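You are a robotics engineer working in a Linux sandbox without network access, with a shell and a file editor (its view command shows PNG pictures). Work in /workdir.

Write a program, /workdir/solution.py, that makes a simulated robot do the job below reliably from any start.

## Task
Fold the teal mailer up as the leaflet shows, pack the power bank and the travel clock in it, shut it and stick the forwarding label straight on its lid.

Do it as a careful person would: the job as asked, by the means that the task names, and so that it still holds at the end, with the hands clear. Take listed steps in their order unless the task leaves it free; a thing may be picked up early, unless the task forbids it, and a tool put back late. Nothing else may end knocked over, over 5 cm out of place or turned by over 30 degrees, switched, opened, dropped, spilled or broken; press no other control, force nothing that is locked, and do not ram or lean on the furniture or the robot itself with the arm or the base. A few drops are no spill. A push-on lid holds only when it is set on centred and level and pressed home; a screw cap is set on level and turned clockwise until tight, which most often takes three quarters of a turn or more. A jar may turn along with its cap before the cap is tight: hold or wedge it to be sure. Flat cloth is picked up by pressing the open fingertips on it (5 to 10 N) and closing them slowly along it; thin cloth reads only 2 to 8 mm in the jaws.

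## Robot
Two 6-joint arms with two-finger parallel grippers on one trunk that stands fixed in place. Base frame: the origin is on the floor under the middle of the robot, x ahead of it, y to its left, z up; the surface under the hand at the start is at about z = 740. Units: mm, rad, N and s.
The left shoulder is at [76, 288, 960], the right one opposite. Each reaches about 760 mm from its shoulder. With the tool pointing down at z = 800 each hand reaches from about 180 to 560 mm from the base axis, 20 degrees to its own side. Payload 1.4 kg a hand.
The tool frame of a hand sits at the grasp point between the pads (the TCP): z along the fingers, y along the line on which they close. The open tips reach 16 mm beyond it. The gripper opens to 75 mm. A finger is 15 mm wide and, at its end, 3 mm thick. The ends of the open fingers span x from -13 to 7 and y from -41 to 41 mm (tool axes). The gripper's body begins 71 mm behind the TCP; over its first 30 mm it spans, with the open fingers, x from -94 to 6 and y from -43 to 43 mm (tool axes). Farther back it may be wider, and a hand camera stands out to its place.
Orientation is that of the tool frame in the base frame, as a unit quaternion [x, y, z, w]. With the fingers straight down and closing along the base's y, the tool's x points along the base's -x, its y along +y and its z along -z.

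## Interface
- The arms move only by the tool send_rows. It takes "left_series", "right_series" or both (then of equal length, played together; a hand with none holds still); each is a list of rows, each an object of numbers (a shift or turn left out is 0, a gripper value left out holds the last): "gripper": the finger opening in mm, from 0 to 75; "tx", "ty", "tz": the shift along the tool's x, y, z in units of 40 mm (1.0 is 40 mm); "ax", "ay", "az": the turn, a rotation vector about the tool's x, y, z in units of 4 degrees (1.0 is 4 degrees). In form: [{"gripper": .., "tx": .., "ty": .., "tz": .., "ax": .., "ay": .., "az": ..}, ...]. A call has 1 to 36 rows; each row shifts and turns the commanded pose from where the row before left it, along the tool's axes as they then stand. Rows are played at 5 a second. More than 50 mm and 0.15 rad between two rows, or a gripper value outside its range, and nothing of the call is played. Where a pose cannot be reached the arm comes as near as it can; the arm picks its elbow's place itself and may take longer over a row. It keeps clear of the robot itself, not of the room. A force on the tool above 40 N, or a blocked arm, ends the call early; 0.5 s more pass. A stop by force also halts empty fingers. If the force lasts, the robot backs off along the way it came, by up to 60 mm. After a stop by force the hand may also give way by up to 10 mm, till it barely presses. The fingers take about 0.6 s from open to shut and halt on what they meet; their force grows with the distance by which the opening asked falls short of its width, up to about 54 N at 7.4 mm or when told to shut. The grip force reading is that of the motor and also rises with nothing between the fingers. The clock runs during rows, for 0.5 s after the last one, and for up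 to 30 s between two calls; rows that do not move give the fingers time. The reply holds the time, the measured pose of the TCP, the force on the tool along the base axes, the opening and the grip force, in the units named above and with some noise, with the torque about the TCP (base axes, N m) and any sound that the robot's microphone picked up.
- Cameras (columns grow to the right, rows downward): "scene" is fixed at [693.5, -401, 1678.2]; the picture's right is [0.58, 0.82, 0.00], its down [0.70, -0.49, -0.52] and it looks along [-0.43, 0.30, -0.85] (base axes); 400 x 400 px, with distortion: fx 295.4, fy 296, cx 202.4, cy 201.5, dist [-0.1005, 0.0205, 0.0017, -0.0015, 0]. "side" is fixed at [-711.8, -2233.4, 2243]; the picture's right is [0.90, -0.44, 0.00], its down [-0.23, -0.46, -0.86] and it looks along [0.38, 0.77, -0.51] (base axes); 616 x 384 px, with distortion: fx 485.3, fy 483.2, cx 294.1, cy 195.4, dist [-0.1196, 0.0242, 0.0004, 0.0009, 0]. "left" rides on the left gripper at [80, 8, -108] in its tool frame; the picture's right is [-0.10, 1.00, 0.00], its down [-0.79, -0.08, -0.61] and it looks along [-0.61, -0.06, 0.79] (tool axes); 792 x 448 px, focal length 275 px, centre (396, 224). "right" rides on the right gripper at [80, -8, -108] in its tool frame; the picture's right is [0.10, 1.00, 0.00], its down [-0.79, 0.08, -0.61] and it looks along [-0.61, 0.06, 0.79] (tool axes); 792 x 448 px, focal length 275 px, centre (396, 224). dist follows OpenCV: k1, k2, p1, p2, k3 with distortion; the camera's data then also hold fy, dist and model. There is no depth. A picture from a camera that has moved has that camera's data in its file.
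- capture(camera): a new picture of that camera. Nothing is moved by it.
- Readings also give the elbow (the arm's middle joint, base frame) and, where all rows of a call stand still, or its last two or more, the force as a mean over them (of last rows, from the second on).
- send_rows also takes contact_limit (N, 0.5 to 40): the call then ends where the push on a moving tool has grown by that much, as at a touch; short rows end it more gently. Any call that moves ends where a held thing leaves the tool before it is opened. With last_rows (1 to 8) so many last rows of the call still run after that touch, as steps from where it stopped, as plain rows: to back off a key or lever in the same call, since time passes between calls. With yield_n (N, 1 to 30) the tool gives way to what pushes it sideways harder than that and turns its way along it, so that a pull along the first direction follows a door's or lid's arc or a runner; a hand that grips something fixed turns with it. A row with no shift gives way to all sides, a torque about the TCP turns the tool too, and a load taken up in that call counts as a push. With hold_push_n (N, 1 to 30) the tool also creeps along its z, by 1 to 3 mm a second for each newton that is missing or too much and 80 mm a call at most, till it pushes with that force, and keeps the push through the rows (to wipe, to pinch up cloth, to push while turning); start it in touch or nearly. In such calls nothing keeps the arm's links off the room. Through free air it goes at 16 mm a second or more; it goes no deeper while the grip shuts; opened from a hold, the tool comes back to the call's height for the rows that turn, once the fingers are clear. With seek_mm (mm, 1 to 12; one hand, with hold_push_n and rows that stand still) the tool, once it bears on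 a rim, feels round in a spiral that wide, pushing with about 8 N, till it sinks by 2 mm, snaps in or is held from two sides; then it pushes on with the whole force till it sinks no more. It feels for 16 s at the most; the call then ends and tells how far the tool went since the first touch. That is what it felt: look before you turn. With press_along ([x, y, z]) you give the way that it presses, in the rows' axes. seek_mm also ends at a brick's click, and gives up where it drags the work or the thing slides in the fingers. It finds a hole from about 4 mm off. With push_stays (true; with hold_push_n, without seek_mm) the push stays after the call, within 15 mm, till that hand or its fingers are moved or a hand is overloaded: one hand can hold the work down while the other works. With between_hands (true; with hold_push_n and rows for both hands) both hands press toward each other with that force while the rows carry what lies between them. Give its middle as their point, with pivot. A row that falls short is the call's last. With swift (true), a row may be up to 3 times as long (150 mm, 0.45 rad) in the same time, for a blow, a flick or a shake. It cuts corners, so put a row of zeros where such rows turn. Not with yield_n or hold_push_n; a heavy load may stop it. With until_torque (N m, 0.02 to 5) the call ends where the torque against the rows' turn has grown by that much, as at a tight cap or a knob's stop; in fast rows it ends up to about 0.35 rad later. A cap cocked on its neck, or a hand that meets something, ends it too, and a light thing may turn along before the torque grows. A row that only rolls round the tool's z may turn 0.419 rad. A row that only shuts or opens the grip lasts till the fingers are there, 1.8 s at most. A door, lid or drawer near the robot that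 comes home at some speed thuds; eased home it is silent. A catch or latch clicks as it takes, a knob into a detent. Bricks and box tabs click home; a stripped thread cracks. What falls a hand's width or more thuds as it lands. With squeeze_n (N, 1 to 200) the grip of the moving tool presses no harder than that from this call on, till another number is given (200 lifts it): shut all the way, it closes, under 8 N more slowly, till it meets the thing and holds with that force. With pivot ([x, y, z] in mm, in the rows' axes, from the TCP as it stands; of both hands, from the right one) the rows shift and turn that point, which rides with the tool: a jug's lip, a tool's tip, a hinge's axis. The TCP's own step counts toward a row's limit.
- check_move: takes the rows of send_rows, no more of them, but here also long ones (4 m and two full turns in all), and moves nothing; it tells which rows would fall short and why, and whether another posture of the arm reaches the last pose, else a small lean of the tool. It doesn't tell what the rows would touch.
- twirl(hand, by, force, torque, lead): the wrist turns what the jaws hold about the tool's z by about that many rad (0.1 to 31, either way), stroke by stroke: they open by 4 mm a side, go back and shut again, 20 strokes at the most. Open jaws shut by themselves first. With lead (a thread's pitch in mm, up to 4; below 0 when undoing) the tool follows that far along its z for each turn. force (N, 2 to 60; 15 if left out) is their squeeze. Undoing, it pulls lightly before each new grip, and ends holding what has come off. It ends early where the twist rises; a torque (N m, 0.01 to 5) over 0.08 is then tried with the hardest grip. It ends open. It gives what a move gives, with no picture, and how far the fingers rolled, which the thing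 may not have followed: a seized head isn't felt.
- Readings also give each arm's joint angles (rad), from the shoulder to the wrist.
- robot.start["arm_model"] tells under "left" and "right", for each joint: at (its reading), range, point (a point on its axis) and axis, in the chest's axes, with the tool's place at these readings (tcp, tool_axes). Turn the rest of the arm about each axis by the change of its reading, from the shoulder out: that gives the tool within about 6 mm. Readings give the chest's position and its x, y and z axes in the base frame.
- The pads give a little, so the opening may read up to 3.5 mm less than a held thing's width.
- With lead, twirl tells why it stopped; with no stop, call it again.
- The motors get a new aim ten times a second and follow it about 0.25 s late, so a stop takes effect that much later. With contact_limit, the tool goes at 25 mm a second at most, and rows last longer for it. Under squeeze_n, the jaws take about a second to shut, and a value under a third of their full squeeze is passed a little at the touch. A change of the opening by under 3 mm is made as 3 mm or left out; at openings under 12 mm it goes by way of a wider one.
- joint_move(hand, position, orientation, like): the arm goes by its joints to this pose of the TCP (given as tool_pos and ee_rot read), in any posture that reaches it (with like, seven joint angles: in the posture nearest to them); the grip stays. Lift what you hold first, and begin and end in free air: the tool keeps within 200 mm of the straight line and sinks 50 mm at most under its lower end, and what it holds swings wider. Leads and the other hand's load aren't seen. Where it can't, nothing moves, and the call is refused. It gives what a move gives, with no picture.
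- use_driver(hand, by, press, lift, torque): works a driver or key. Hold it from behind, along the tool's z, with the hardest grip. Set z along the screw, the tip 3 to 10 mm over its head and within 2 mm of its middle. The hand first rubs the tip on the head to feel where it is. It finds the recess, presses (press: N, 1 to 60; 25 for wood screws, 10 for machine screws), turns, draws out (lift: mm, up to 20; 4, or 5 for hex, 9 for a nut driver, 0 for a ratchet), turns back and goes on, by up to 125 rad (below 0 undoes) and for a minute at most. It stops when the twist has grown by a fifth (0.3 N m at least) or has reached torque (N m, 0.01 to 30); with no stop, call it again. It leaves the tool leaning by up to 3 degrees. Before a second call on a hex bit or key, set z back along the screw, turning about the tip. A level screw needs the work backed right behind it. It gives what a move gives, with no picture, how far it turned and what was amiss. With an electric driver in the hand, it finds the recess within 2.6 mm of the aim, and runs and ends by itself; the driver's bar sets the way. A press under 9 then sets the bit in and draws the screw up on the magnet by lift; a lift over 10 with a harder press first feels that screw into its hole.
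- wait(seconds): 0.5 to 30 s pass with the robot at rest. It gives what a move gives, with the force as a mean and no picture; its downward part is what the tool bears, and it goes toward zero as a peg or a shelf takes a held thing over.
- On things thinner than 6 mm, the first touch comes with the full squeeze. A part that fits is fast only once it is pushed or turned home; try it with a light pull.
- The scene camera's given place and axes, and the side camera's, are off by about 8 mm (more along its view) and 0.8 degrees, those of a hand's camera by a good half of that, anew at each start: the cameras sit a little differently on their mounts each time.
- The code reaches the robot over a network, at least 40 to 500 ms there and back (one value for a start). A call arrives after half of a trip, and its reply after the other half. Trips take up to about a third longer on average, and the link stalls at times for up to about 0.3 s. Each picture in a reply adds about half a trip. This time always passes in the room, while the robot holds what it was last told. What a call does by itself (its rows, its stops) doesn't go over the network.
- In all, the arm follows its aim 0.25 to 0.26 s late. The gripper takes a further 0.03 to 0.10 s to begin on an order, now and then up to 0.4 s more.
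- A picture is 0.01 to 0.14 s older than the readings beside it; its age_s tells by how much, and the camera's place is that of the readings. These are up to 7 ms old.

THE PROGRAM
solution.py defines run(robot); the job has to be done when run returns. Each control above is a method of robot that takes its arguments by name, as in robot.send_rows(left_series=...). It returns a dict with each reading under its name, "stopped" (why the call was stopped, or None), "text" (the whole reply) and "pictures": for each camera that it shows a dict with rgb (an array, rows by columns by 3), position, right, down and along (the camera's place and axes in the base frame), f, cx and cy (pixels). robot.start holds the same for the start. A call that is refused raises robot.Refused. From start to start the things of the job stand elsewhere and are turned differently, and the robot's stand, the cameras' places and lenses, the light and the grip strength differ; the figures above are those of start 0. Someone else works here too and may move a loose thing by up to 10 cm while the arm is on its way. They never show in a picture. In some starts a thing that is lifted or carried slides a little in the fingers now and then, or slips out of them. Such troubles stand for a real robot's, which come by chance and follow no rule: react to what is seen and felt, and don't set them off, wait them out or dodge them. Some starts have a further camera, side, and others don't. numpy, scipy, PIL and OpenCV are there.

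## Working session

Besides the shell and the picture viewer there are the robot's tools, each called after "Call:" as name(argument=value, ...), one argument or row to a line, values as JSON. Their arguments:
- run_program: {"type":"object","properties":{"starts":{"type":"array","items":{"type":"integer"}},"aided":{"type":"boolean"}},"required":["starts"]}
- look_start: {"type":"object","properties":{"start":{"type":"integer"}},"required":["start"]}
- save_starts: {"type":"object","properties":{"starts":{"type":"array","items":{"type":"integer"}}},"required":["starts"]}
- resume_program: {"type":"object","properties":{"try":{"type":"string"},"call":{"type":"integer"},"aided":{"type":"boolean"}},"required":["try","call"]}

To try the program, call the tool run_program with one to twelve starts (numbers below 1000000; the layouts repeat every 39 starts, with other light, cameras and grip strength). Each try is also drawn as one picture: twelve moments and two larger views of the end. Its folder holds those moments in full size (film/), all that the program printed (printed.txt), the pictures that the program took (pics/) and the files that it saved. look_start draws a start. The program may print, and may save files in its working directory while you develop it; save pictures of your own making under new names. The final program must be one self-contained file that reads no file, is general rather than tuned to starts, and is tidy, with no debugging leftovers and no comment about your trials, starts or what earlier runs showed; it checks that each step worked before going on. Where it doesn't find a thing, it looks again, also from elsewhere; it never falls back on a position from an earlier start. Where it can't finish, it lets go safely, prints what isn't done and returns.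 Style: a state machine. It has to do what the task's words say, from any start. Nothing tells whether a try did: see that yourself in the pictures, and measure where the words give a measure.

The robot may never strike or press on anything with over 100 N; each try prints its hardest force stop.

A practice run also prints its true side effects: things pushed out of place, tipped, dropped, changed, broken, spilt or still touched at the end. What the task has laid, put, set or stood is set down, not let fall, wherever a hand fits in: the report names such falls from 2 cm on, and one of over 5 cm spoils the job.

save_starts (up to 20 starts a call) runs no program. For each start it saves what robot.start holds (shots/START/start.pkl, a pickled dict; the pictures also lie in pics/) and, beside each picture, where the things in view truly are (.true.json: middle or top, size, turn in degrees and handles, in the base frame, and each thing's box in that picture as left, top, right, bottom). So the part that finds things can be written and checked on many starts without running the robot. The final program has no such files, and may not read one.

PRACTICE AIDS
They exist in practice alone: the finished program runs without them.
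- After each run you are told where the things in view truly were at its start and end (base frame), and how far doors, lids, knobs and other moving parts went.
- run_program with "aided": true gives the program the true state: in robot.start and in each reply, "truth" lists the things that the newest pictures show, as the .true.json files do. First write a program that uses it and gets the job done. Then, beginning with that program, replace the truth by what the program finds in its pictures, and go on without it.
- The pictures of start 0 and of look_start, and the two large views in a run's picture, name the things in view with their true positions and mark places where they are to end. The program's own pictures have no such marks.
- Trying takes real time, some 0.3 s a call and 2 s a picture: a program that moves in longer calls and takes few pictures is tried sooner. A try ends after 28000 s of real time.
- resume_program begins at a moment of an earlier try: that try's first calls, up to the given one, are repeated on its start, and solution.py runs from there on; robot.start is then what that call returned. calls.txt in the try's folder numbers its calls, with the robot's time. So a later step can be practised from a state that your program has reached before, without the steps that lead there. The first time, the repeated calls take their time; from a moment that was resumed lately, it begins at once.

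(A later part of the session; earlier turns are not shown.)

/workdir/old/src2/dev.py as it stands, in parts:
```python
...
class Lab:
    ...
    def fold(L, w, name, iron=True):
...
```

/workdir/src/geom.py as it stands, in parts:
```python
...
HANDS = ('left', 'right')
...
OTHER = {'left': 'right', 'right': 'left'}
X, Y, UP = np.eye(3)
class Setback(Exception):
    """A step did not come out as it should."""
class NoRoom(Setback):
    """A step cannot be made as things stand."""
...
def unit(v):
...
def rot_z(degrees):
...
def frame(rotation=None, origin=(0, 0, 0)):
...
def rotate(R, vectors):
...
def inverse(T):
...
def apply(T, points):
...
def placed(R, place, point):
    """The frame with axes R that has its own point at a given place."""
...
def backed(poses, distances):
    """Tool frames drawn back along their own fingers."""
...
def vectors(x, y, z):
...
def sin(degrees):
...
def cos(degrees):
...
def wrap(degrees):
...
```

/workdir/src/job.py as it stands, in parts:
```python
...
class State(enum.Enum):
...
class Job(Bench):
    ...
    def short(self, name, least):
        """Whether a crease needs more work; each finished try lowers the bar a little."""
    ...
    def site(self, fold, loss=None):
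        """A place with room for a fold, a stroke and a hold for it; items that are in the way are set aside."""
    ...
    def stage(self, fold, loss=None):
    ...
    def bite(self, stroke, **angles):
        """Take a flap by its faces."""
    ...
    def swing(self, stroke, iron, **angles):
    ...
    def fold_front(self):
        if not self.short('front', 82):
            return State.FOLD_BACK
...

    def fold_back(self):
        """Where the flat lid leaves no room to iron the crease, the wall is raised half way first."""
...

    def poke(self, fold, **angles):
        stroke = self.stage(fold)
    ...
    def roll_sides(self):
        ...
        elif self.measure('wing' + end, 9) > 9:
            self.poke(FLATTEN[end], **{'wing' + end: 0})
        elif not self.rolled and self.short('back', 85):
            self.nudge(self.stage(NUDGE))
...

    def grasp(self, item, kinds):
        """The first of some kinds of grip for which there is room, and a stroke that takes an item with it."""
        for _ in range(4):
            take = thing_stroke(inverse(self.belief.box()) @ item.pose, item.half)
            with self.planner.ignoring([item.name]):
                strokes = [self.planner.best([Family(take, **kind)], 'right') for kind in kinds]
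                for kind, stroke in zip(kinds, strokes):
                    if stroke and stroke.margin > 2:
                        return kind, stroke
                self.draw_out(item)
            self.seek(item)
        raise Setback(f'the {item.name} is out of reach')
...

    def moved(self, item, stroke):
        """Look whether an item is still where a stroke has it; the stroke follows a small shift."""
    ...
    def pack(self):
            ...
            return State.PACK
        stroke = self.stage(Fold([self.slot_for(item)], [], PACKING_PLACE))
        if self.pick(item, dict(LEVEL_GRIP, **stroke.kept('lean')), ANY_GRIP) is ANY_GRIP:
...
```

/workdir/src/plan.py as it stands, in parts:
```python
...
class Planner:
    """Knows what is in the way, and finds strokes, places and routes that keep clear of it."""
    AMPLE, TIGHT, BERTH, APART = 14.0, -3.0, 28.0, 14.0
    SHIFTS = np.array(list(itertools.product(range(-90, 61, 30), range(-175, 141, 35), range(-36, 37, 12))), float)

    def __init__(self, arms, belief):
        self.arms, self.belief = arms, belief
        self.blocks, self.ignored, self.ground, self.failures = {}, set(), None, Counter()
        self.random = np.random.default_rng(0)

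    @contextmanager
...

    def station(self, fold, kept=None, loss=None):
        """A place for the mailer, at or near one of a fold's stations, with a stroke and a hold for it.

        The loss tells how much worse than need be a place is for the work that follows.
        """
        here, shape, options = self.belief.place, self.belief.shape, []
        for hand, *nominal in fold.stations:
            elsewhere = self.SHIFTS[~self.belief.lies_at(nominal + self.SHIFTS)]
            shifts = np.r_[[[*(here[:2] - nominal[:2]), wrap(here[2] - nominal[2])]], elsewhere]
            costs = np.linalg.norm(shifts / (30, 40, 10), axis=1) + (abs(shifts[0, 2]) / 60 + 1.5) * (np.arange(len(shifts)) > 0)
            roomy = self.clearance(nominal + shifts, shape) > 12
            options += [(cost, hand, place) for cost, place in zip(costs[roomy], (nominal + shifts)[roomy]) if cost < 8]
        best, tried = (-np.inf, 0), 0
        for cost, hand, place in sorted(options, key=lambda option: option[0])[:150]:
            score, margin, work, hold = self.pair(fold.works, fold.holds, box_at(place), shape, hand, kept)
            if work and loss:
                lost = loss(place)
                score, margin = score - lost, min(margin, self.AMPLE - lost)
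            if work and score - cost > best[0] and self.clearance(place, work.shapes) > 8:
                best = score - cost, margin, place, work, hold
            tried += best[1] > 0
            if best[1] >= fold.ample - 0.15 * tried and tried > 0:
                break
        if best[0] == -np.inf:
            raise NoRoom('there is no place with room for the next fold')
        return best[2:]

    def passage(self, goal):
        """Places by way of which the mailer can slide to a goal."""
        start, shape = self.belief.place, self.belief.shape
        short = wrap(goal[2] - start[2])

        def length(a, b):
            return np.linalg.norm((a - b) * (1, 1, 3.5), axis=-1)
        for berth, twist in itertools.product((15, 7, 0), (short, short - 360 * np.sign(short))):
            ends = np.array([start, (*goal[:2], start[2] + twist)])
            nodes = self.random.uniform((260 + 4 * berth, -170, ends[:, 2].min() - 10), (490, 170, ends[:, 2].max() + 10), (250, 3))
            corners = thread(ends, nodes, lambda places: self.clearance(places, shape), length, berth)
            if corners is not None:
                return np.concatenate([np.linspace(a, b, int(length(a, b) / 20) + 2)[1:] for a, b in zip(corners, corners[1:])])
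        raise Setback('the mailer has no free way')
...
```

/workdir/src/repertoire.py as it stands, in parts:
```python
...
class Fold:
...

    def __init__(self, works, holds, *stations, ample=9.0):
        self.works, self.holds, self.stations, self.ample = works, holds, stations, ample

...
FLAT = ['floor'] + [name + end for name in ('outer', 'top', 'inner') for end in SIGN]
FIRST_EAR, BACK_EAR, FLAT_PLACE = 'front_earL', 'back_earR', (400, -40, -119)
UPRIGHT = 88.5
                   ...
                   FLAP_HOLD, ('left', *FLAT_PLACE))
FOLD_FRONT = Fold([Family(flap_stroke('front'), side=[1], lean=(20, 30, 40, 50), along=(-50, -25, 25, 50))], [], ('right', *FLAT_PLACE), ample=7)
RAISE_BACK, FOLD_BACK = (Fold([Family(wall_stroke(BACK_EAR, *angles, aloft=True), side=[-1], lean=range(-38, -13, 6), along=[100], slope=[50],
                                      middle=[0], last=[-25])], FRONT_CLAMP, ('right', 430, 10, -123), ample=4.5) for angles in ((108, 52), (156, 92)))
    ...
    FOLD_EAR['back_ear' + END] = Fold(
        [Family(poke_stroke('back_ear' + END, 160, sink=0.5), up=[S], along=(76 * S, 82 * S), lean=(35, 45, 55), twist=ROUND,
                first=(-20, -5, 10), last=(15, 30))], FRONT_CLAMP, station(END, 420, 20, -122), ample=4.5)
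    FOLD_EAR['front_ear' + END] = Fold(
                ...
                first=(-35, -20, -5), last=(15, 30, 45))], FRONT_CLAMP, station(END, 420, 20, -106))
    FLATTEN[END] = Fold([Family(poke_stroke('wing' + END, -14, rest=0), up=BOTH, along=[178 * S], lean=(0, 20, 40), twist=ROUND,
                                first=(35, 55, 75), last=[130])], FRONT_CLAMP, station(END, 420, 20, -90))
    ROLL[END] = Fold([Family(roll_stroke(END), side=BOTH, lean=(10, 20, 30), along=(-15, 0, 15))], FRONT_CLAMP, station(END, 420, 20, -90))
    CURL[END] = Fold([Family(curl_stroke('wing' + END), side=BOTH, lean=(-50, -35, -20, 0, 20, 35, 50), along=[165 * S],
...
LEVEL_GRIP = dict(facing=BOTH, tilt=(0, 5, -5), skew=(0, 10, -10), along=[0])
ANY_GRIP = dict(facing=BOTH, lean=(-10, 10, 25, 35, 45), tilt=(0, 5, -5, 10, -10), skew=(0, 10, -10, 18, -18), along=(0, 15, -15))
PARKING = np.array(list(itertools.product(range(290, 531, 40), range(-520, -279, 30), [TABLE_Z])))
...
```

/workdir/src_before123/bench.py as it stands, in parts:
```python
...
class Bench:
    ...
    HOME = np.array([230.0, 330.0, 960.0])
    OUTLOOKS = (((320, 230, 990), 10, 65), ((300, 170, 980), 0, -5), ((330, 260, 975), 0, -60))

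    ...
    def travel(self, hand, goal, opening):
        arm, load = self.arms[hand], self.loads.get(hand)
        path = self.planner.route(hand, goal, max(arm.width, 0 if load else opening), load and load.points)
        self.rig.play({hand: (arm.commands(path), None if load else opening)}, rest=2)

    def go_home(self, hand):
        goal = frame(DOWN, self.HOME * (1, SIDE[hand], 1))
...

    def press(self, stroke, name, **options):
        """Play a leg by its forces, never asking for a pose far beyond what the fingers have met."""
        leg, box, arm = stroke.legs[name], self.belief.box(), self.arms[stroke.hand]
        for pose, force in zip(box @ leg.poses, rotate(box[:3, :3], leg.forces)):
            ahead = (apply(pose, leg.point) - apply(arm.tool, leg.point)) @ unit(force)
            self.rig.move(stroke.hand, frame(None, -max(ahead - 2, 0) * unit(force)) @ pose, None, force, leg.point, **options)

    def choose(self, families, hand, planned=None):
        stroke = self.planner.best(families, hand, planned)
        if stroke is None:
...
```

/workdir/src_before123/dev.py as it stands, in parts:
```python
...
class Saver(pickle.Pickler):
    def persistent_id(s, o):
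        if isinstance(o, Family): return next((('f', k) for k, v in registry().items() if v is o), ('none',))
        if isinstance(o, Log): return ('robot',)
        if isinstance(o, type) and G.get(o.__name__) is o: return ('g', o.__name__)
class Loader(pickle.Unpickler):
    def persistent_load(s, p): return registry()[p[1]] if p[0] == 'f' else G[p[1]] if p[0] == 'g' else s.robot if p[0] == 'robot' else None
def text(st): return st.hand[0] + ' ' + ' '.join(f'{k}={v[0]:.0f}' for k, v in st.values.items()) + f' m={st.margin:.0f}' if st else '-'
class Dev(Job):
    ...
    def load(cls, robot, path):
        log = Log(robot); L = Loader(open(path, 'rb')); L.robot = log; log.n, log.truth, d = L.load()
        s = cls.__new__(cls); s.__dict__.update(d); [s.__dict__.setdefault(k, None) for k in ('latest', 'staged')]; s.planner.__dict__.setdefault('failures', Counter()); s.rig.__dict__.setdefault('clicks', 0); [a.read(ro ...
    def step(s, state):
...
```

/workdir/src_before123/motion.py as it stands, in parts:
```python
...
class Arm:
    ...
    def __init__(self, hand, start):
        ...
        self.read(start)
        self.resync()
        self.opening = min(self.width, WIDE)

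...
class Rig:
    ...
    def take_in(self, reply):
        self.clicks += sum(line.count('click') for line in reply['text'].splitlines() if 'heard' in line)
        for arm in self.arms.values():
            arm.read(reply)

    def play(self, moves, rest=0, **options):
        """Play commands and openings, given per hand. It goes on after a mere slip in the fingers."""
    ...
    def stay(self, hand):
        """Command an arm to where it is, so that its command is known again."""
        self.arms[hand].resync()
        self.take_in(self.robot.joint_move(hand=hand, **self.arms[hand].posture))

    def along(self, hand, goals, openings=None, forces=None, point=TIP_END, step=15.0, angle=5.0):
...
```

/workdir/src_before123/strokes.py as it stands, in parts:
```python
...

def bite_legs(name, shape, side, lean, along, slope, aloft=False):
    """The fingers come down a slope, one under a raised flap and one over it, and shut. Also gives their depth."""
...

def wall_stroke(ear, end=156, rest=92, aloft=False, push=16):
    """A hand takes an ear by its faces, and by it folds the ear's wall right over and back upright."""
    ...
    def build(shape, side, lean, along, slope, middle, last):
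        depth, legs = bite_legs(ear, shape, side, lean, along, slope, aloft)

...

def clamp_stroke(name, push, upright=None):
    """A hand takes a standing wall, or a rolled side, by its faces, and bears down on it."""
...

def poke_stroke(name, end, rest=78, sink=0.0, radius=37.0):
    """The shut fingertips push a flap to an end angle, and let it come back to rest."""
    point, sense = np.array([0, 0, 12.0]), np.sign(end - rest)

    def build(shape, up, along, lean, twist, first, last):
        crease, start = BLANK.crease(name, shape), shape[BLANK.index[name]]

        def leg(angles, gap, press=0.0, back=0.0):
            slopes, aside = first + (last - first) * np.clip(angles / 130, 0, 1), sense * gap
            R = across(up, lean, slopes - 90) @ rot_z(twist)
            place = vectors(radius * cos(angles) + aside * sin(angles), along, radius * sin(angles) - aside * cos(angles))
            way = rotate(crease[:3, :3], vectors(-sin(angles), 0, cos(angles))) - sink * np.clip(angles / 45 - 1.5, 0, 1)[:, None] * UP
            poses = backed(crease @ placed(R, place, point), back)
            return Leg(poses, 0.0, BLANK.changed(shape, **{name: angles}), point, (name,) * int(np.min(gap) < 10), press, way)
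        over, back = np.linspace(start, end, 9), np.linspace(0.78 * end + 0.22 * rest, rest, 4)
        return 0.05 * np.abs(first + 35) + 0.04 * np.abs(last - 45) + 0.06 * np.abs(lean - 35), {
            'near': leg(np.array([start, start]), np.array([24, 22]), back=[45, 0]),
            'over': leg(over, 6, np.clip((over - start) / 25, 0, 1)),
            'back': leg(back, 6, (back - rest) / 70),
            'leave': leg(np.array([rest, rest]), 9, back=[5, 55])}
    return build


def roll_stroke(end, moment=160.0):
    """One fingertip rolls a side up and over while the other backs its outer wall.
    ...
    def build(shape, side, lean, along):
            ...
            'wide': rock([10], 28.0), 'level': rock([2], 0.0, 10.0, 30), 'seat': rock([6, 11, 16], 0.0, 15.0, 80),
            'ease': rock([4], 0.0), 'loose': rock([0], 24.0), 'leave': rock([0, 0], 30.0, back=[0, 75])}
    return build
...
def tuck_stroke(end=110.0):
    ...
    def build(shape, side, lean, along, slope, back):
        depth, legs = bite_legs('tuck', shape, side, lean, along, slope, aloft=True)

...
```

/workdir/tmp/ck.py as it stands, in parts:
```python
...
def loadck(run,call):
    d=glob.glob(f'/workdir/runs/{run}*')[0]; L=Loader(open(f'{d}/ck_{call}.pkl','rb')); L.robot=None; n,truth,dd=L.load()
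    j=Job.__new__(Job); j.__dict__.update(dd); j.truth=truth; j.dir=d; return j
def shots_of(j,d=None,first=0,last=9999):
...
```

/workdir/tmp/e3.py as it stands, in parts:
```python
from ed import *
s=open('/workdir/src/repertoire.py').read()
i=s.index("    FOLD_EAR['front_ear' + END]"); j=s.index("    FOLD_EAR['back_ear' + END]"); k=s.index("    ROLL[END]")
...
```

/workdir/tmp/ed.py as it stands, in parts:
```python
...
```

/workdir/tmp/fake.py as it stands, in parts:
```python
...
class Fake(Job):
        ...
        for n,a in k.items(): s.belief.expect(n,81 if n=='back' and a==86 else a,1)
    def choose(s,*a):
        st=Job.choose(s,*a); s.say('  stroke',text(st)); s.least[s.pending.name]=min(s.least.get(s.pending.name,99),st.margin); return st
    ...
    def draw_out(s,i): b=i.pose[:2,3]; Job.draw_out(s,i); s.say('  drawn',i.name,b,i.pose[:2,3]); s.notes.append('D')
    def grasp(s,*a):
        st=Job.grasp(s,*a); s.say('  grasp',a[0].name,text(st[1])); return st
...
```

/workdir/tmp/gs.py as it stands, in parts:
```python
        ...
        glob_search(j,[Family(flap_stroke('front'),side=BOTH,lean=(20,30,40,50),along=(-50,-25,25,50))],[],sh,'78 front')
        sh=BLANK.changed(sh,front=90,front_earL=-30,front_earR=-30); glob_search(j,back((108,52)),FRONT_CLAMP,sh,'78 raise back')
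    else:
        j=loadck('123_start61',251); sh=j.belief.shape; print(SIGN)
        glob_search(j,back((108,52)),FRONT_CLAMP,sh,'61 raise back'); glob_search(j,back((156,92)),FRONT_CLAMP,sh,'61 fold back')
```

```bash
cd /workdir; rm -rf src_before124; cp -r src src_before124; cd tmp; cat > e124.py <<'E'
from ed import *
# bites
swap('strokes','def bite_legs(','def wall_stroke(','''def bite_legs(name, shape, side, lean, along, slope, gaps=None):
    """The fingers come down a slope, one under a raised flap and one over it, and shut. Also gives their depth.

    For a flap that is aloft, gaps tell how far from its edge the lower finger starts and ends.
    """
    length, crease, start = length_of(name), BLANK.crease(name, shape), shape[BLANK.index[name]]
    R, point, opening = across(side, lean, slope - 90), fingertip(lean), 54.0 if gaps else 36.0
    depth = 22.0 if gaps else np.minimum(24, (length * sin(start) - 7.5) / sin(slope))
    first, last = gaps or 2 * [np.clip((start - 10) / 4, 2, 16)]

    def spot(depth, gap):
        aside = opening / 2 - gap
        return vectors(length * cos(start) - depth * cos(slope) - aside * sin(slope), along,
                       length * sin(start) - depth * sin(slope) + aside * cos(slope))
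    outside = spot(depth - np.array([60, 34]), first) if start > 30 or gaps else spot(depth, last) + [(26, 0, 40), (26, 0, 0)]
    grip = depth if gaps else np.minimum(depth + 5, 24)
    return grip, {
        'near': Leg(crease @ placed(R, outside, point), opening, shape),
        'in': Leg(crease @ placed(R, spot(depth, last), point), opening, shape, touches=(name,)),
        'shut': Leg(crease @ held(name, lean, side, along, grip, slope), 0.0, shape, touches=(name,))}


''')
sub('strokes',"bite_legs(ear, shape, side, lean, along, slope, aloft)","bite_legs(ear, shape, side, lean, along, slope, (13, 4) if aloft else None)")
sub('strokes',"bite_legs('tuck', shape, side, lean, along, slope, aloft=True)","bite_legs('tuck', shape, side, lean, along, slope, (27, 27))")
sub('strokes','def clamp_stroke(','''def flatten_stroke(name, end=-34.0):
    """A hand takes a bent flap by its faces and bends it the other way, so that it springs back in line with its panel."""
    def build(shape, side, lean, along, slope):
        depth, legs = bite_legs(name, shape, side, lean, along, slope, (27, 27))

        def leg(angles, opening=0.0, back=0.0):
            poses = BLANK.crease(name, shape) @ held(name, lean, side, along, depth, angles)
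            return Leg(backed(poses, back), opening, BLANK.changed(shape, **{name: angles}), touches=(name,))
        legs.update(over=leg(slope + (end - slope) * np.linspace(0.25, 1, 4)), back=leg(np.array([end / 2, 0])),
                    leave=leg(np.zeros(2), 36.0, [15, 50]))
        return 0.05 * np.abs(lean) + 0.1 * np.abs(slope - shape[BLANK.index[name]]), legs
    return build


def clamp_stroke(''')
sub('strokes',"'leave': rock([0, 0], 30.0, back=[0, 75])","'leave': rock([0, 0], 54.0, back=[0, 75])")
swap('strokes','def poke_stroke(','def roll_stroke(','''def poke_stroke(name, end, rest=78, sink=0.0, radius=37.0):
    """The shut fingertips push a flap to an end angle, and let it come back to rest."""
    point = np.array([0, 0, 12.0])

    def build(shape, up, along, lean, twist, first, last):
        crease, start = BLANK.crease(name, shape), shape[BLANK.index[name]]

        def leg(angles, gap, press=0.0, back=0.0):
            slopes = first + (last - first) * np.clip(angles / 130, 0, 1)
            R = across(up, lean, slopes - 90) @ rot_z(twist)
            place = vectors(radius * cos(angles) + gap * sin(angles), along, radius * sin(angles) - gap * cos(angles))
            way = rotate(crease[:3, :3], vectors(-sin(angles), 0, cos(angles))) - sink * np.clip(angles / 45 - 1.5, 0, 1)[:, None] * UP
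            poses = backed(crease @ placed(R, place, point), back)
            return Leg(poses, 0.0, BLANK.changed(shape, **{name: angles}), point, (name,) * int(np.min(gap) < 10), press, way)
        over, back = np.linspace(start, end, 9), np.linspace(0.78 * end + 0.22 * rest, rest, 4)
        return 0.05 * np.abs(first + 35) + 0.04 * np.abs(last - 45) + 0.06 * np.abs(lean - 35), {
            'near': leg(np.array([start, start]), np.array([24, 22]), back=[45, 0]),
            'over': leg(over, 6, np.clip((over - start) / 25, 0, 1)),
            'back': leg(back, 6, (back - rest) / 70),
            'leave': leg(np.array([rest, rest]), 9, back=[5, 55])}
    return build


''')
# repertoire
sub('repertoire','''    def __init__(self, works, holds, *stations, ample=9.0):
        self.works, self.holds, self.stations, self.ample = works, holds, stations, ample''','''    def __init__(self, works, holds, *stations, ample=9.0, hands=HANDS):
        self.works, self.holds, self.stations, self.ample, self.hands = works, holds, stations, ample, hands''')
sub('repertoire',"FIRST_EAR, BACK_EAR, FLAT_PLACE = 'front_earL', 'back_earR', (400, -40, -119)","FIRST_EAR, FLAT_PLACE = 'front_earL', (400, -40, -119)")
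sub('repertoire',"flap_stroke('front'), side=[1],","flap_stroke('front'), side=BOTH,")
swap('repertoire',"RAISE_BACK, FOLD_BACK =","NUDGE =",'''RAISE_BACK, FOLD_BACK = (Fold([Family(wall_stroke('back_ear' + end, *angles, aloft=True), side=[-s], lean=range(-38, -13, 6), along=[100 * s],
                                      slope=[50], middle=[0], last=[-25]) for end, s in SIGN.items()],
                              FRONT_CLAMP, ('right', 430, 10, -123), ample=4.5) for angles in ((108, 52), (156, 92)))
''')
sub('repertoire',"lean=(35, 45, 55), twist=ROUND,\n                first=(-20, -5, 10), last=(15, 30))]","lean=(35, 45, 55),\n                twist=S * np.array([90, 120, 270, 300]), first=(-20, -5, 10), last=(15, 30))]")
swap('repertoire',"    FLATTEN[END] =","    ROLL[END]",'''    FLATTEN[END] = Fold([Family(flatten_stroke('wing' + END), side=BOTH, lean=range(-45, 46, 15), along=[185 * S], slope=(0, 20, 40))],
                        FRONT_CLAMP, station(END, 420, 20, -90), station(END, 420, 20, -122))
''')
sub('repertoire',"lean=(-10, 10, 25, 35, 45), tilt=(0, 5, -5, 10, -10), skew=(0, 10, -10, 18, -18), along","lean=(-10, 10, 25, 35, 45, 52), tilt=(0, 5, -5, 10, -10), skew=range(-27, 28, 9), along")
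# planner
sub('plan',"""range(-36, 37, 12))), float)
""","""range(-36, 37, 12))), float)
    ANYWHERE = np.array(list(itertools.product(range(300, 481, 30), range(-200, 201, 40), range(-270, 90, 12))), float)
""")
sub('plan',"""        self.random = np.random.default_rng(0)
""","""        self.random, self.outposts = np.random.default_rng(0), {}
""")
swap('plan','    def station(','    def passage(','''    def station(self, fold, kept=None, loss=None):
        """A place for the mailer with a stroke and a hold for a fold: near its stations, or else anywhere.

        The loss tells how much worse than need be a place is for the work that follows.
        """
        found = self.near(fold, [*fold.stations, *self.outposts.get(fold, [])], kept, loss)
        margin = found[1].margin if found else self.TIGHT - 1
        if margin < self.SNUG and fold not in self.outposts:
            self.outposts[fold] = self.scout(fold, margin + 2)
            found = self.near(fold, self.outposts[fold], kept, loss) or found
        if not found:
            self.outposts.pop(fold)
            raise NoRoom('there is no place with room for the next fold')
        return found

    def near(self, fold, stations, kept, loss):
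        """The best place at or near some stations, with its stroke and hold."""
        here, shape, options = self.belief.place, self.belief.shape, []
        for hand, *nominal in stations:
            elsewhere = self.SHIFTS[~self.belief.lies_at(nominal + self.SHIFTS)]
            shifts = np.r_[[[*(here[:2] - nominal[:2]), wrap(here[2] - nominal[2])]], elsewhere]
            costs = np.linalg.norm(shifts / (30, 40, 10), axis=1) + (abs(shifts[0, 2]) / 60 + 1.5) * (np.arange(len(shifts)) > 0)
            roomy = self.clearance(nominal + shifts, shape) > 12
            options += [(cost, hand, place) for cost, place in zip(costs[roomy], (nominal + shifts)[roomy]) if cost < 8]
        best, tried = (-np.inf, 0, None), 0
        for cost, hand, place in sorted(options, key=lambda option: option[0])[:150]:
            score, margin, work, hold = self.pair(fold.works, fold.holds, box_at(place), shape, hand, kept)
            if work:
                work.margin, lost = margin, loss(place) if loss else 0
                if score - lost - cost > best[0] and self.clearance(place, work.shapes) > 8:
                    best = score - lost - cost, min(margin, self.AMPLE - lost), (place, work, hold)
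            tried += best[1] > 0
            if best[1] >= fold.ample - 0.15 * tried and tried > 0:
                break
        return best[2]

    def scout(self, fold, least):
        """Search the whole table for a station with more than some room for a fold. Gives a list of one or none."""
        here, shape, found = self.belief.place, self.belief.shape, []
        outlines = np.concatenate([family.outline(shape)[1] for family in fold.works])
        roomy = np.concatenate([self.clearance(places, shape) for places in np.array_split(self.ANYWHERE, 20)]) > 13
        ways = np.linalg.norm(np.c_[self.ANYWHERE[:, :2] - here[:2], 3.5 * wrap(self.ANYWHERE[:, 2] - here[2])], axis=1)
        for (way, *place), hand in itertools.product(sorted(np.c_[ways, self.ANYWHERE][roomy].tolist()), fold.hands):
            if self.arms[hand].model.solve(box_at(place) @ outlines, exact=False)[1].min(1).max() > max(least, 2):
                _, margin, work, _ = self.pair(fold.works, fold.holds, box_at(place), shape, hand)
                if work and margin > least and self.clearance(place, work.shapes) > 8:
                    found.append((min(margin, fold.ample) - way / 200, (hand, *place)))
                    if margin >= fold.ample:
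                        break
        return [max(found)[1]] if found else []

''')
sub('plan',"AMPLE, TIGHT, BERTH, APART = 14.0, -3.0, 28.0, 14.0","AMPLE, SNUG, TIGHT, BERTH, APART = 14.0, 1.0, -3.0, 28.0, 14.0")
sub('plan',"        short = wrap(goal[2] - start[2])\n","        short = wrap(goal[2] - start[2])\n        long = short - 360 * np.sign(short)\n")
sub('plan',"itertools.product((15, 7, 0), (short, short - 360 * np.sign(short)))","((15, short), (7, short), (15, long), (0, short), (0, long))")
# motion / bench
sub('motion',"        self.resync()\n        self.opening = min(self.width, WIDE)","        self.resync()\n        self.opening, self.astray = min(self.width, WIDE), False")
sub('motion',"""                for arm in self.arms.values():
                    arm.resync()
""","""                for arm in self.arms.values():
                    arm.resync()
                    arm.astray = True
""")
sub('motion',"""        self.arms[hand].resync()
        self.take_in(self.robot.joint_move""","""        self.arms[hand].resync()
        self.arms[hand].astray = False
        self.take_in(self.robot.joint_move""")
sub('bench',"""        arm, load = self.arms[hand], self.loads.get(hand)
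""","""        arm, load = self.arms[hand], self.loads.get(hand)
        if arm.astray:
            with suppress(self.rig.robot.Refused):
                self.rig.stay(hand)
""")
swap('bench','    def press(','    def choose(','''    def press(self, stroke, name, **options):
        """Play a leg by its forces, never urging the hand or a joint far beyond what the fingers have met."""
        leg, box, arm = stroke.legs[name], self.belief.box(), self.arms[stroke.hand]
        for pose, force in zip(box @ leg.poses, rotate(box[:3, :3], leg.forces)):
            ahead = (apply(pose, leg.point) - apply(arm.tool, leg.point)) @ unit(force)
            urges = self.rig.along(stroke.hand, frame(None, -max(ahead - 2, 0) * unit(force)) @ pose, None, force, leg.point)[0] - arm.q
            self.rig.play({stroke.hand: (arm.q + urges * min(1, self.MOST_URGE / np.abs(urges).max()), None)}, **options)

''')
sub('bench',"    OUTLOOKS =","    MOST_URGE = np.radians(12)\n    OUTLOOKS =")
# job
sub('job',"        if not self.short('front', 82):","        if self.tries['front'] and not self.short('front', 82):")
swap('job','    def fold_back(','    def poke(','''    def cramped(self, fold):
        """Whether a fold has little or no room anywhere."""
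        try:
            return self.site(fold)[1].margin < Planner.SNUG
        except NoRoom:
            return True

    def fold_back(self):
        """Where the flat lid leaves no room to iron the crease, the wall is raised half way first."""
        if not self.short('back', 80) and self.tries['back']:
            return State.FOLD_EARS
        half = self.belief.angle('back') < 30 and self.cramped(FOLD_BACK) and not self.cramped(RAISE_BACK)
        stroke = self.stage(RAISE_BACK if half else FOLD_BACK)
        ear, other = ('back_ear' + end for end in 'RL'[::int(np.sign(stroke.values['along'][0]))])
        if stroke.legs['in'].raised:
            self.steer(frame(None, 30 * UP))
            self.belief.lift(24, 4)
        self.bite(stroke, **{ear: 10})
        self.belief.lift(0, 0)
        stroke.reshape(BLANK.changed(self.belief.shape, back=stroke.shapes[0, BLANK.index['back']]))
        goals = {self.hold.hand: self.anchor, stroke.hand: self.belief.box() @ stroke.legs['shut'].poses}
        self.rig.play({hand: self.rig.along(hand, goal, step=8) for hand, goal in goals.items()}, rest=2)
        self.release()
        self.stand_back([OTHER[stroke.hand]])
        self.swing(stroke, 0 if half else 8, back=45 if half else 86, **{ear: 0, other: 0 if half else -14})
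        self.tries['back'] += not half
        return State.FOLD_BACK

''')
sub('job',"""        if self.tries['front'] and not self.short('front', 82):""","""        if not self.short('front', 82) and self.tries['front']:""")
sub('job',"""            self.poke(FLATTEN[end], **{'wing' + end: 0})
""","""            stroke = self.stage(FLATTEN[end])
            self.bite(stroke)
            self.swing(stroke, 0, **{'wing' + end: 0})
""")
swap('job','    def grasp(','    def moved(','''    def grasp(self, item, kinds):
        """The first of some kinds of grip for which there is room, and a stroke that takes an item with it."""
        take = thing_stroke(inverse(self.belief.box()) @ item.pose, item.half)
        with self.planner.ignoring([item.name]):
            for kind in kinds:
                stroke = self.planner.best([Family(take, **kind)], 'right')
                if stroke and (stroke.margin > 2 or kind is kinds[-1]):
                    return kind, stroke
        raise Setback(f'the {item.name} is out of reach')

''')
sub('job',"Fold([self.slot_for(item)], [], PACKING_PLACE)","Fold([self.slot_for(item)], [], PACKING_PLACE, hands=['right'])")
sub('dev',"s.rig.__dict__.setdefault('clicks', 0);","s.rig.__dict__.setdefault('clicks', 0); s.planner.__dict__.setdefault('outposts', {}); [a.__dict__.setdefault('astray', False) for a in s.arms.values()];")
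sub('dev',"        if isinstance(o, Log): return ('robot',)","        if isinstance(o, Fold): return next((('F', k, i) for k, v in list(G.items()) if k.isupper() and k != 'G' for i, x in (v.items() if isinstance(v, dict) else [(None, v)]) if x is o), ('none',))\n        if isinstance(o, Log): return ('robot',)")
sub('dev',"return registry()[p[1]] if p[0] == 'f' else","return (G[p[1]] if p[2] is None else G[p[1]][p[2]]) if p[0] == 'F' else registry()[p[1]] if p[0] == 'f' else")
E
python3 e124.py; sed -i '/def draw_out/d' fake.py; sed -i 's/j.truth=truth; j.dir=d;/j.truth=truth; j.dir=d; j.planner.__dict__.setdefault("outposts",{}); [a.__dict__.setdefault("astray",False) for a in j.arms.values()];/' ck.py; cat lib.py g1.py | head -30; export OMP_NUM_THREADS=1; (python3 fake.py -v 0 > f0.txt 2>&1 &  python3 fake.py -v 22 > f22.txt 2>&1; wait); cut -c1-170 f0.txt | head -50; tail -1 f0.txt; cut -c1-170 f22.txt | head -50; tail -1 f22.txt
```

```text
import sys,glob,pickle,json,os
PARTS=open('/workdir/PARTS').read().split()
for p in PARTS: exec(compile(open(f'/workdir/src/{p}.py').read(),p+'.py','exec'))
np.set_printoptions(precision=1,suppress=True,linewidth=200)
from mont import mont
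def readlog(d):
    out=[];f=open(d+'/log.pkl','rb')
    while True:
        try: out.append(pickle.load(f))
        except EOFError: return out
def pictures(d):
    L=readlog(d);files=sorted((f for f in glob.glob(d+'/pics/*.png') if not f.split('/')[-1].startswith('000')),key=lambda f:int(f.split('/')[-1].split('_')[0]))
    n=sum(name=='capture' for _,name,_,_,_ in L);files=files[len(files)-n:]
    out=[];last=L[0][3];k=0
    for n,name,kw,r,t in L:
        if 'clock' in r: last=r
        if name=='capture':
            c=kw['camera'];p=dict(r['pictures'][c]);p['rgb']=cv2.imread(files[k])[:,:,::-1];k+=1
            out.append((p,c,last,n,r))
    return out
from lib import *
def truths(s):
    T={}
    for cam in ('scene','side','left','right'):
        f=f'/workdir/shots/{s}/pics/000_{cam}.true.json'
        if os.path.exists(f):
            for t in json.load(open(f))['things']: T.setdefault(t['name'],t)
    return T
if __name__=='__main__':
  xs,ys=np.arange(900,50,-4.),np.arange(750,-750,-4.)
== RAISE_EAR 1s 2
  grasp travel clock r facing=-1 lean=25 tilt=0 skew=0 along=0 m=20
  parked travel clock [ 330. -490.]
  drag [290.  27. -71.] [ 370.  -40. -131.] [ 312.9   17.8 -102. ]
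  drag [ 312.9   17.8 -102. ] [ 370.  -40. -131.] [ 320.6    0.  -126.4]
  drag [ 320.6    0.  -126.4] [ 370.  -40. -131.] [ 370.  -40. -131.]
  stroke l side=1 lean=10 along=78 m=12
== RAISE_EAR 8s 35
== RAISE_FRONT 8s 35
  drag [ 370.  -40. -131.] [ 310.  -75. -131.] [ 310.  -75. -131.]
  take r x=80 y=0 facing=150 lean=10 m=10
  stroke l side=1 lean=40 along=98 slope=45 middle=0 last=0 m=5
== RAISE_FRONT 13s 56
== FOLD_FRONT 13s 56
  drag [ 310.  -75. -131.] [ 400.  -75. -143.] [ 400.  -75. -143.]
  stroke r side=1 lean=20 along=-25 m=12
== FOLD_FRONT 19s 73
== FOLD_BACK 19s 73
0 39s calls 73+19 rows 1050 {'P': 1, 'd': 5, 't': 1} {} FOLD_BACK: list indices must be integers or slices, not tuple fold_back cramped site station scout clearance suppo
0 39s calls 73+19 rows 1050 {'P': 1, 'd': 5, 't': 1} {} FOLD_BACK: list indices must be integers or slices, not tuple fold_back cramped site station scout clearance support
== RAISE_EAR 1s 2
  grasp power bank r facing=1 lean=25 tilt=0 skew=0 along=0 m=19
  parked power bank [ 290. -430.]
  grasp travel clock r facing=-1 lean=-10 tilt=0 skew=0 along=0 m=20
  parked travel clock [ 450. -430.]
  drag [366. 197. 163.] [ 370.  -40. -119.] [367.1 134.6 183.5]
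  drag [367.1 134.6 183.5] [ 370.  -40. -119.] [368.3  59.8 208.2]
  drag [368.3  59.8 208.2] [ 370.  -40. -119.] [369.8 -27.5 236.9]
  stroke l side=1 lean=10 along=78 m=12
== RAISE_EAR 11s 45
== RAISE_FRONT 11s 45
  drag [369.8 -27.5 236.9] [ 370.  -40. -119.] [370. -40. 241.]
  take r x=80 y=0 facing=150 lean=10 m=17
  stroke l side=1 lean=40 along=98 slope=45 middle=0 last=0 m=10
== RAISE_FRONT 13s 66
== FOLD_FRONT 13s 66
  drag [370. -40. 241.] [ 400.  -75. -131.] [389.7 -59.5 229.1]
  stroke r side=1 lean=30 along=-50 m=10
== FOLD_FRONT 16s 83
== FOLD_BACK 16s 83
22 39s calls 83+21 rows 1100 {'P': 2, 'd': 5, 't': 1} {} FOLD_BACK: list indices must be integers or slices, not tuple fold_back cramped site station scout clearance supp
22 39s calls 83+21 rows 1100 {'P': 2, 'd': 5, 't': 1} {} FOLD_BACK: list indices must be integers or slices, not tuple fold_back cramped site station scout clearance support
```

```bash
cd /workdir/tmp; export OMP_NUM_THREADS=1; python3 - <<'E'
from ed import *
sub('plan',"""        roomy = np.concatenate([self.clearance(places, shape) for places in np.array_split(self.ANYWHERE, 20)]) > 13
        ways = np.linalg.norm(np.c_[self.ANYWHERE[:, :2] - here[:2], 3.5 * wrap(self.ANYWHERE[:, 2] - here[2])], axis=1)
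        for (way, *place), hand in itertools.product(sorted(np.c_[ways, self.ANYWHERE][roomy].tolist()), fold.hands):
""","""        places = np.concatenate([some[self.clearance(some, shape) > 13] for some in np.array_split(self.ANYWHERE, 20)])
        ways = np.linalg.norm(np.c_[places[:, :2] - here[:2], 3.5 * wrap(places[:, 2] - here[2])], axis=1)
        for (way, place), hand in itertools.product(zip(np.sort(ways), places[np.argsort(ways)]), fold.hands):
""")
E
cat > fck.py <<'E'
from fake import *
import fake
_t=text; _p=print
_d=os.getcwd(); exec(compile(open('/workdir/src/dev.py').read(),'dev.py','exec')); print=_p
def from_ck(run,call,verbose=True):
    d=glob.glob(f'/workdir/runs/{run}*')[0]; L=Loader(open(f'{d}/ck_{call}.pkl','rb')); L.robot=None; n,truth,dd=L.load()
    j=Fake.__new__(Fake); j.__dict__.update(dd); j.rig.__class__=FRig; j.verbose=verbose; j.notes=[]; j.least={}; j.planner.__dict__.setdefault('outposts',{}); j.visits.clear()
    for a in j.arms.values(): a.astray=False
    if j.state is State.RECOVER: j.state=j.pending
    err=''; t=time.process_time()
    try: j.run()
    except Exception as e: err=f'{j.pending.name}: {e} '+' '.join(f'{x.name}' for x in traceback.extract_tb(e.__traceback__)[3:])
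    print(run,f'{time.process_time()-t:.0f}s calls {j.rig.calls}',dict(Counter(j.notes)),{k:round(float(v),1) for k,v in j.least.items() if v<4},err,flush=True)
if __name__=='__main__':
    a=[x for x in sys.argv[1:] if x!='-q']
    if len(a)==1: a.append(int(next(l for l in open(glob.glob(f'/workdir/runs/{a[0]}*')[0]+'/dev.txt') if '== RAISE_EAR' in l).split()[0]))
    from_ck(a[0],int(a[1]),'-q' not in sys.argv)
E
(python3 fck.py 123_start78 > f0.txt 2>&1 &  python3 fck.py 123_start61 > f22.txt 2>&1; wait); cut -c1-170 f0.txt | head -70; tail -1 f0.txt; cut -c1-170 f22.txt | head -50; tail -1 f22.txt
```

```text
== RAISE_EAR 1s 0
  grasp travel clock r facing=1 lean=25 tilt=0 skew=0 along=0 m=19
  parked travel clock [ 290. -520.]
  drag [282.4  22.5 -72. ] [ 340.  -40. -143.] [289.2  -8.6 -90.8]
  drag [289.2  -8.6 -90.8] [ 340.  -40. -143.] [ 305.6  -25.2 -117. ]
  drag [ 305.6  -25.2 -117. ] [ 340.  -40. -143.] [ 340.  -40. -143.]
  stroke l side=1 lean=10 along=78 m=11
== RAISE_EAR 10s 33
== RAISE_FRONT 10s 33
  drag [ 340.  -40. -143.] [ 310. -110. -131.] [ 310. -110. -131.]
  take r x=80 y=0 facing=150 lean=10 m=16
  stroke l side=1 lean=40 along=98 slope=45 middle=0 last=0 m=4
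== RAISE_FRONT 14s 54
== FOLD_FRONT 14s 54
  drag [ 310. -110. -131.] [ 370. -145. -155.] [ 340.  -127.5 -143. ]
  drag [ 340.  -127.5 -143. ] [ 370. -145. -155.] [ 370. -145. -155.]
  stroke r side=1 lean=20 along=-25 m=13
== FOLD_FRONT 29s 76
== FOLD_BACK 29s 76
  grasp power bank r facing=1 lean=-10 tilt=0 skew=0 along=-15 m=13
  parked power bank [ 410. -520.]
  take r side=1 lean=15 along=-40 m=45
  carry [ 370. -145. -155.] [ 420. -200. -270.] [ 420. -200.   90.]
  stroke l side=-1 lean=-26 along=100 slope=50 middle=0 last=-25 m=5
== FOLD_BACK 45s 109
== FOLD_EARS 45s 109
  take r side=-1 lean=15 along=22 m=23
  carry [ 420. -200.   90.] [420. -90. -58.] [420. -90. -58.]
  take r side=1 lean=15 along=40 m=15
  stroke l up=-1 along=-76 lean=35 twist=-120 first=-20 last=30 m=4
== FOLD_EARS 69s 136
  take l side=-1 lean=15 along=-40 m=27
  carry [420. -90. -58.] [ 420.   20. -122.] [ 420.   20. -122.]
  stroke r up=1 along=82 lean=35 twist=120 first=-5 last=15 m=6
== FOLD_EARS 73s 159
  carry [ 420.   20. -122.] [420. -20. -74.] [420. -20. -74.]
  take r side=1 lean=30 along=40 m=35
  stroke l up=1 along=90 lean=45 twist=210 first=-20 last=30 m=12
== FOLD_EARS 77s 183
  take l side=-1 lean=30 along=-40 m=34
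  carry [420. -20. -74.] [ 420.   20. -106.] [ 420.   20. -106.]
  stroke r up=-1 along=-90 lean=45 twist=150 first=-5 last=30 m=14
== FOLD_EARS 81s 206
== ROLL_SIDES 81s 206
  take l side=-1 lean=0 along=40 m=22
  stroke r lean=60 slope=50 twist=150 m=14
== ROLL_SIDES 82s 219
  take r side=1 lean=42 along=40 m=18
  carry [ 420.   20. -106.] [450. -90. -78.] [450. -90. -78.]
  stroke l side=1 lean=30 along=0 m=8
== ROLL_SIDES 97s 251
== ROLL_SIDES 97s 251
  take l side=-1 lean=42 along=-22 m=18
  carry [450. -90. -78.] [420.  20. -90.] [420.  20. -90.]
  stroke r side=-1 lean=30 along=0 m=15
== ROLL_SIDES 99s 279
== ROLL_SIDES 99s 279
== PACK 99s 279
  stroke r facing=-1 lean=35 tilt=10 skew=0 along=0 m=14
  grasp power bank r facing=1 tilt=0 skew=0 along=0 lean=35 m=19
== PACK 101s 290
  stroke r facing=-1 lean=35 tilt=-10 skew=0 along=0 m=15
  grasp travel clock r facing=1 tilt=0 skew=0 along=0 lean=35 m=11
== PACK 103s 301
== BEND_TUCK 103s 301
  take l side=1 lean=30 along=20 m=28
  carry [420.  20. -90.] [ 430.   10. -133.] [ 430.   10. -133.]
  stroke r side=-1 lean=45 along=-25 slope=15 back=30 m=18
== BEND_TUCK 106s 316
== CURL_WINGS 106s 316
123_start78 114s calls 438 {'P': 2, 'd': 6, 't': 19, 's': 10} {'FOLD_EARS': 3.6} 
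== RAISE_EAR 1s 0
  grasp power bank r facing=-1 lean=25 tilt=0 skew=0 along=0 m=19
  parked power bank [ 530. -400.]
  drag [354.6 202.4 164.3] [ 340.  -40. -131.] [350.3 131.1 183.3]
  drag [350.3 131.1 183.3] [ 340.  -40. -131.] [344.3  31.3 210. ]
  stroke l side=1 lean=10 along=78 m=11
== RAISE_EAR 7s 28
== RAISE_FRONT 7s 28
  grasp travel clock r facing=1 lean=-10 tilt=0 skew=0 along=0 m=19
  parked travel clock [ 330. -400.]
  drag [344.3  31.3 210. ] [ 310.  -75. -131.] [310. -75. 229.]
  take r x=80 y=0 facing=300 lean=10 m=17
  stroke l side=1 lean=40 along=98 slope=45 middle=0 last=0 m=5
== RAISE_FRONT 17s 60
== FOLD_FRONT 17s 60
  drag [310. -75. 229.] [ 370.  -40. -143.] [370. -40. 217.]
  stroke r side=1 lean=30 along=-50 m=10
== FOLD_FRONT 21s 77
== FOLD_BACK 21s 77
  take l side=1 lean=42 along=-22 m=12
  carry [370. -40. 217.] [ 480. -120. -258.] [ 457.5 -110.6  110.1]
  take l side=1 lean=42 along=40 m=16
  carry [ 457.5 -110.6  110.1] [ 480. -120. -258.] [ 480. -120.  102.]
  take r side=-1 lean=42 along=40 m=2
  stroke l side=-1 lean=-26 along=100 slope=50 middle=0 last=-25 m=5
== FOLD_BACK 45s 117
== FOLD_EARS 45s 117
123_start61 59s calls 117 {'P': 2, 'd': 4, 't': 4, 's': 3} {} FOLD_EARS: no hand can shift the mailer fold_ears poke stage carry carry handle
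123_start61 59s calls 117 {'P': 2, 'd': 4, 't': 4, 's': 3} {} FOLD_EARS: no hand can shift the mailer fold_ears poke stage carry carry handle
```

```bash
cd /workdir/tmp; export OMP_NUM_THREADS=1; python3 - <<'E'
from ed import *
sub('plan',"range(300, 481, 30), range(-200, 201, 40), range(-270, 90, 12)","range(280, 481, 25), range(-210, 211, 35), range(-170, -9, 10)")
E
(python3 fck.py 123_start78 > f0.txt 2>&1 &  python3 fck.py 123_start61 > f22.txt 2>&1; wait); cut -c1-170 f0.txt | sed -n 13,45p; tail -1 f0.txt; cut -c1-170 f22.txt | sed -n 14,45p; tail -1 f22.txt
```

```text
== RAISE_FRONT 13s 54
== FOLD_FRONT 13s 54
  drag [ 310. -110. -131.] [ 370. -145. -155.] [ 340.  -127.5 -143. ]
  drag [ 340.  -127.5 -143. ] [ 370. -145. -155.] [ 370. -145. -155.]
  stroke r side=1 lean=20 along=-25 m=13
== FOLD_FRONT 27s 76
== FOLD_BACK 27s 76
  grasp power bank r facing=1 lean=-10 tilt=0 skew=0 along=-15 m=13
  parked power bank [ 410. -520.]
  take r side=1 lean=0 along=-40 m=21
  carry [ 370. -145. -155.] [ 280.  -70. -100.] [ 287.2  -74.2 -104.8]
123_start78 43s calls 91 {'P': 2, 'd': 6, 't': 2, 's': 2} {} FOLD_BACK: no hand can shift the mailer fold_back stage carry carry handle
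123_start78 43s calls 91 {'P': 2, 'd': 6, 't': 2, 's': 2} {} FOLD_BACK: no hand can shift the mailer fold_back stage carry carry handle
== RAISE_FRONT 15s 60
== FOLD_FRONT 15s 60
  drag [310. -75. 229.] [ 370.  -40. -143.] [370. -40. 217.]
  stroke r side=1 lean=30 along=-50 m=10
== FOLD_FRONT 19s 77
== FOLD_BACK 19s 77
  take r side=1 lean=15 along=-40 m=40
  carry [370. -40. 217.] [305. -35. -90.] [305. -35. -90.]
  stroke l side=1 lean=-26 along=-100 slope=50 middle=0 last=-25 m=1
== FOLD_BACK 38s 100
== FOLD_EARS 38s 100
  take r side=1 lean=15 along=40 m=20
  carry [305. -35. -90.] [420. -55. -58.] [420. -55. -58.]
  stroke l up=-1 along=-76 lean=35 twist=-120 first=-5 last=15 m=3
== FOLD_EARS 49s 120
  carry [420. -55. -58.] [ 420.   20. -134.] [ 420.   20. -134.]
  take l side=1 lean=0 along=-40 m=27
  stroke r up=1 along=82 lean=35 twist=120 first=-20 last=15 m=6
== FOLD_EARS 61s 144
  take r side=1 lean=30 along=40 m=35
  carry [ 420.   20. -134.] [420. -20. -74.] [420. -20. -74.]
  stroke l up=1 along=90 lean=45 twist=210 first=-20 last=30 m=13
== FOLD_EARS 65s 167
  take l side=-1 lean=30 along=-40 m=34
  carry [420. -20. -74.] [ 420.   20. -106.] [ 420.   20. -106.]
  stroke r up=-1 along=-90 lean=45 twist=150 first=-5 last=30 m=13
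== FOLD_EARS 69s 190
== ROLL_SIDES 69s 190
  take l side=-1 lean=0 along=40 m=22
  stroke r lean=60 slope=50 twist=150 m=14
== ROLL_SIDES 70s 203
  take r side=1 lean=42 along=40 m=16
123_start61 89s calls 421 {'P': 2, 'd': 4, 't': 18, 's': 10} {'FOLD_BACK': 1.0, 'FOLD_EARS': 3.5} 
```

```bash
cd /workdir/tmp; export OMP_NUM_THREADS=1; python3 - <<'E'
from ed import *
sub('plan',"range(280, 481, 25), range(-210","range(305, 481, 25), range(-210")
E
(python3 fck.py 123_start78 > f0.txt 2>&1 &  python3 fck.py 123_start76 > f22.txt 2>&1; wait); cut -c1-170 f0.txt | sed -n 18,40p; tail -1 f0.txt; cut -c1-170 f22.txt | sed -n 1,12p; tail -1 f22.txt
```

```text
== FOLD_FRONT 25s 76
== FOLD_BACK 25s 76
123_start78 41s calls 76 {'P': 1, 'd': 6, 't': 1} {} FOLD_BACK: there is no place with room for the next fold fold_back stage site station
123_start78 41s calls 76 {'P': 1, 'd': 6, 't': 1} {} FOLD_BACK: there is no place with room for the next fold fold_back stage site station
== RAISE_EAR 1s 0
  grasp power bank r facing=1 lean=52 tilt=-5 skew=27 along=0 m=4
  parked power bank [ 490. -430.]
  drag [375.8  -5.1 -86.4] [ 400.  -40. -119.] [ 396.5  -35.  -114.3]
  stroke l side=1 lean=10 along=78 m=12
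== RAISE_EAR 5s 23
== RAISE_FRONT 5s 23
  grasp travel clock r facing=1 lean=25 tilt=0 skew=0 along=0 m=19
  parked travel clock [ 290. -430.]
  drag [ 396.5  -35.  -114.3] [ 370. -110. -119.] [ 370. -110. -119.]
  take r x=80 y=0 facing=150 lean=10 m=16
  stroke l side=1 lean=40 along=98 slope=45 middle=0 last=0 m=11
123_start76 53s calls 407 {'P': 2, 'd': 3, 't': 17, 's': 8} {} 
```

```bash
cd /workdir/tmp; export OMP_NUM_THREADS=1; cat > gs2.py <<'E'
from why import *
import time
def glob_search(j,works,holds,shape,tag,hands=HANDS):
    P=j.planner; t=time.process_time()
    places=P.ANYWHERE
    with P.ignoring(i.name for i in j.items):
        cl=np.concatenate([P.clearance(p,shape) for p in np.array_split(places,20)]); out=[]; n=0
        outl=[f.outline(shape)[1] for f in works]
        for p,c in zip(places[cl>12],cl[cl>12]):
            for h in hands:
                if max(P.arms[h].model.solve(box_at(p)@o,exact=False)[1].min(1).max() for o in outl)<1: continue
                n+=1; sc,m,w,hd=P.pair(works,holds,box_at(p),shape,h)
                if w and P.clearance(p,w.shapes)>8: out.append((m,c,p,w,hd))
        print(tag,(cl>12).sum(),n,len(out),f'{time.process_time()-t:.0f}s')
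        for m,c,p,w,hd in sorted(out,key=lambda o:-o[0])[:12]: print('   ',p,round(m),round(c),works.index(w.family),text(w),'|',explain(w,box_at(p),P)[:90])
def back(angles): return [Family(wall_stroke('back_ear'+e,*angles,aloft=True),side=BOTH,lean=range(-38,39,12),along=[100*s],slope=[50],middle=[0],last=[-25]) for e,s in SIGN.items()]
if sys.argv[1]=='a':
    j=loadck('123_start78',244); sh=j.belief.shape
    sh=BLANK.changed(sh,front=90,front_earL=-30,front_earR=-30); glob_search(j,back((104,52)),FRONT_CLAMP,sh,'78 raise back')
else:
    j=loadck('123_start61',251); sh=j.belief.shape
    glob_search(j,back((104,52)),FRONT_CLAMP,sh,'61 raise back')
E
(python3 gs2.py a > f0.txt 2>&1 & python3 gs2.py b > f22.txt 2>&1; wait); cat f0.txt f22.txt
```

```text
78 raise back 123 72 0 4s
61 raise back 320 236 39 18s
    [305.   0. -70.] 5 30 1 l side=1 lean=-26 along=-100 slope=50 middle=0 last=-25 m=5 | 5 in room@0 finger13; 6 over room@9 palm23; 6 back room@0 palm23
    [305. -35. -70.] 5 30 1 l side=1 lean=-26 along=-100 slope=50 middle=0 last=-25 m=5 | 5 in room@0 finger13; 5 over room@9 palm23; 5 back room@0 palm23
    [305. -70. -70.] 5 25 1 l side=1 lean=-26 along=-100 slope=50 middle=0 last=-25 m=5 | 5 in room@0 finger13; 5 over room@9 palm23; 5 back room@0 palm23
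    [ 355. -140. -120.] 5 18 0 r side=-1 lean=-26 along=100 slope=50 middle=0 last=-25 m=5 | 5 in room@0 finger13; 6 leave body; 6 over room@9 palm23
    [ 305. -105.  -70.] 5 24 1 l side=1 lean=-26 along=-100 slope=50 middle=0 last=-25 m=5 | 5 in room@0 finger13; 5 over room@9 palm23; 5 back room@0 palm23
    [ 305.    0. -100.] 5 30 0 r side=-1 lean=-26 along=100 slope=50 middle=0 last=-25 m=5 | 5 in room@0 finger13; 6 over room@9 palm23; 6 back room@0 palm23
    [ 305.  -35. -100.] 5 24 0 r side=-1 lean=-26 along=100 slope=50 middle=0 last=-25 m=5 | 5 in room@0 finger13; 6 over room@9 palm23; 6 back room@0 palm23
    [ 355. -175. -120.] 5 21 0 r side=-1 lean=-26 along=100 slope=50 middle=0 last=-25 m=5 | 5 in room@0 finger13; 6 leave body; 6 over room@9 palm23
    [ 305.   35. -100.] 5 30 0 r side=-1 lean=-26 along=100 slope=50 middle=0 last=-25 m=5 | 5 in room@0 finger13; 6 over room@9 palm23; 6 back room@0 palm23
    [ 305.  105. -110.] 5 22 0 r side=-1 lean=-26 along=100 slope=50 middle=0 last=-25 m=5 | 5 leave body; 5 in room@0 finger13; 5 over room@9 palm23
    [ 305.  -70. -100.] 5 24 0 r side=-1 lean=-26 along=100 slope=50 middle=0 last=-25 m=5 | 5 in room@0 finger13; 6 over room@9 palm23; 6 back room@0 palm23
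    [305.  35. -80.] 5 30 1 l side=1 lean=-26 along=-100 slope=50 middle=0 last=-25 m=5 | 5 in room@0 finger13; 6 over room@9 palm23; 6 back room@0 palm23
```

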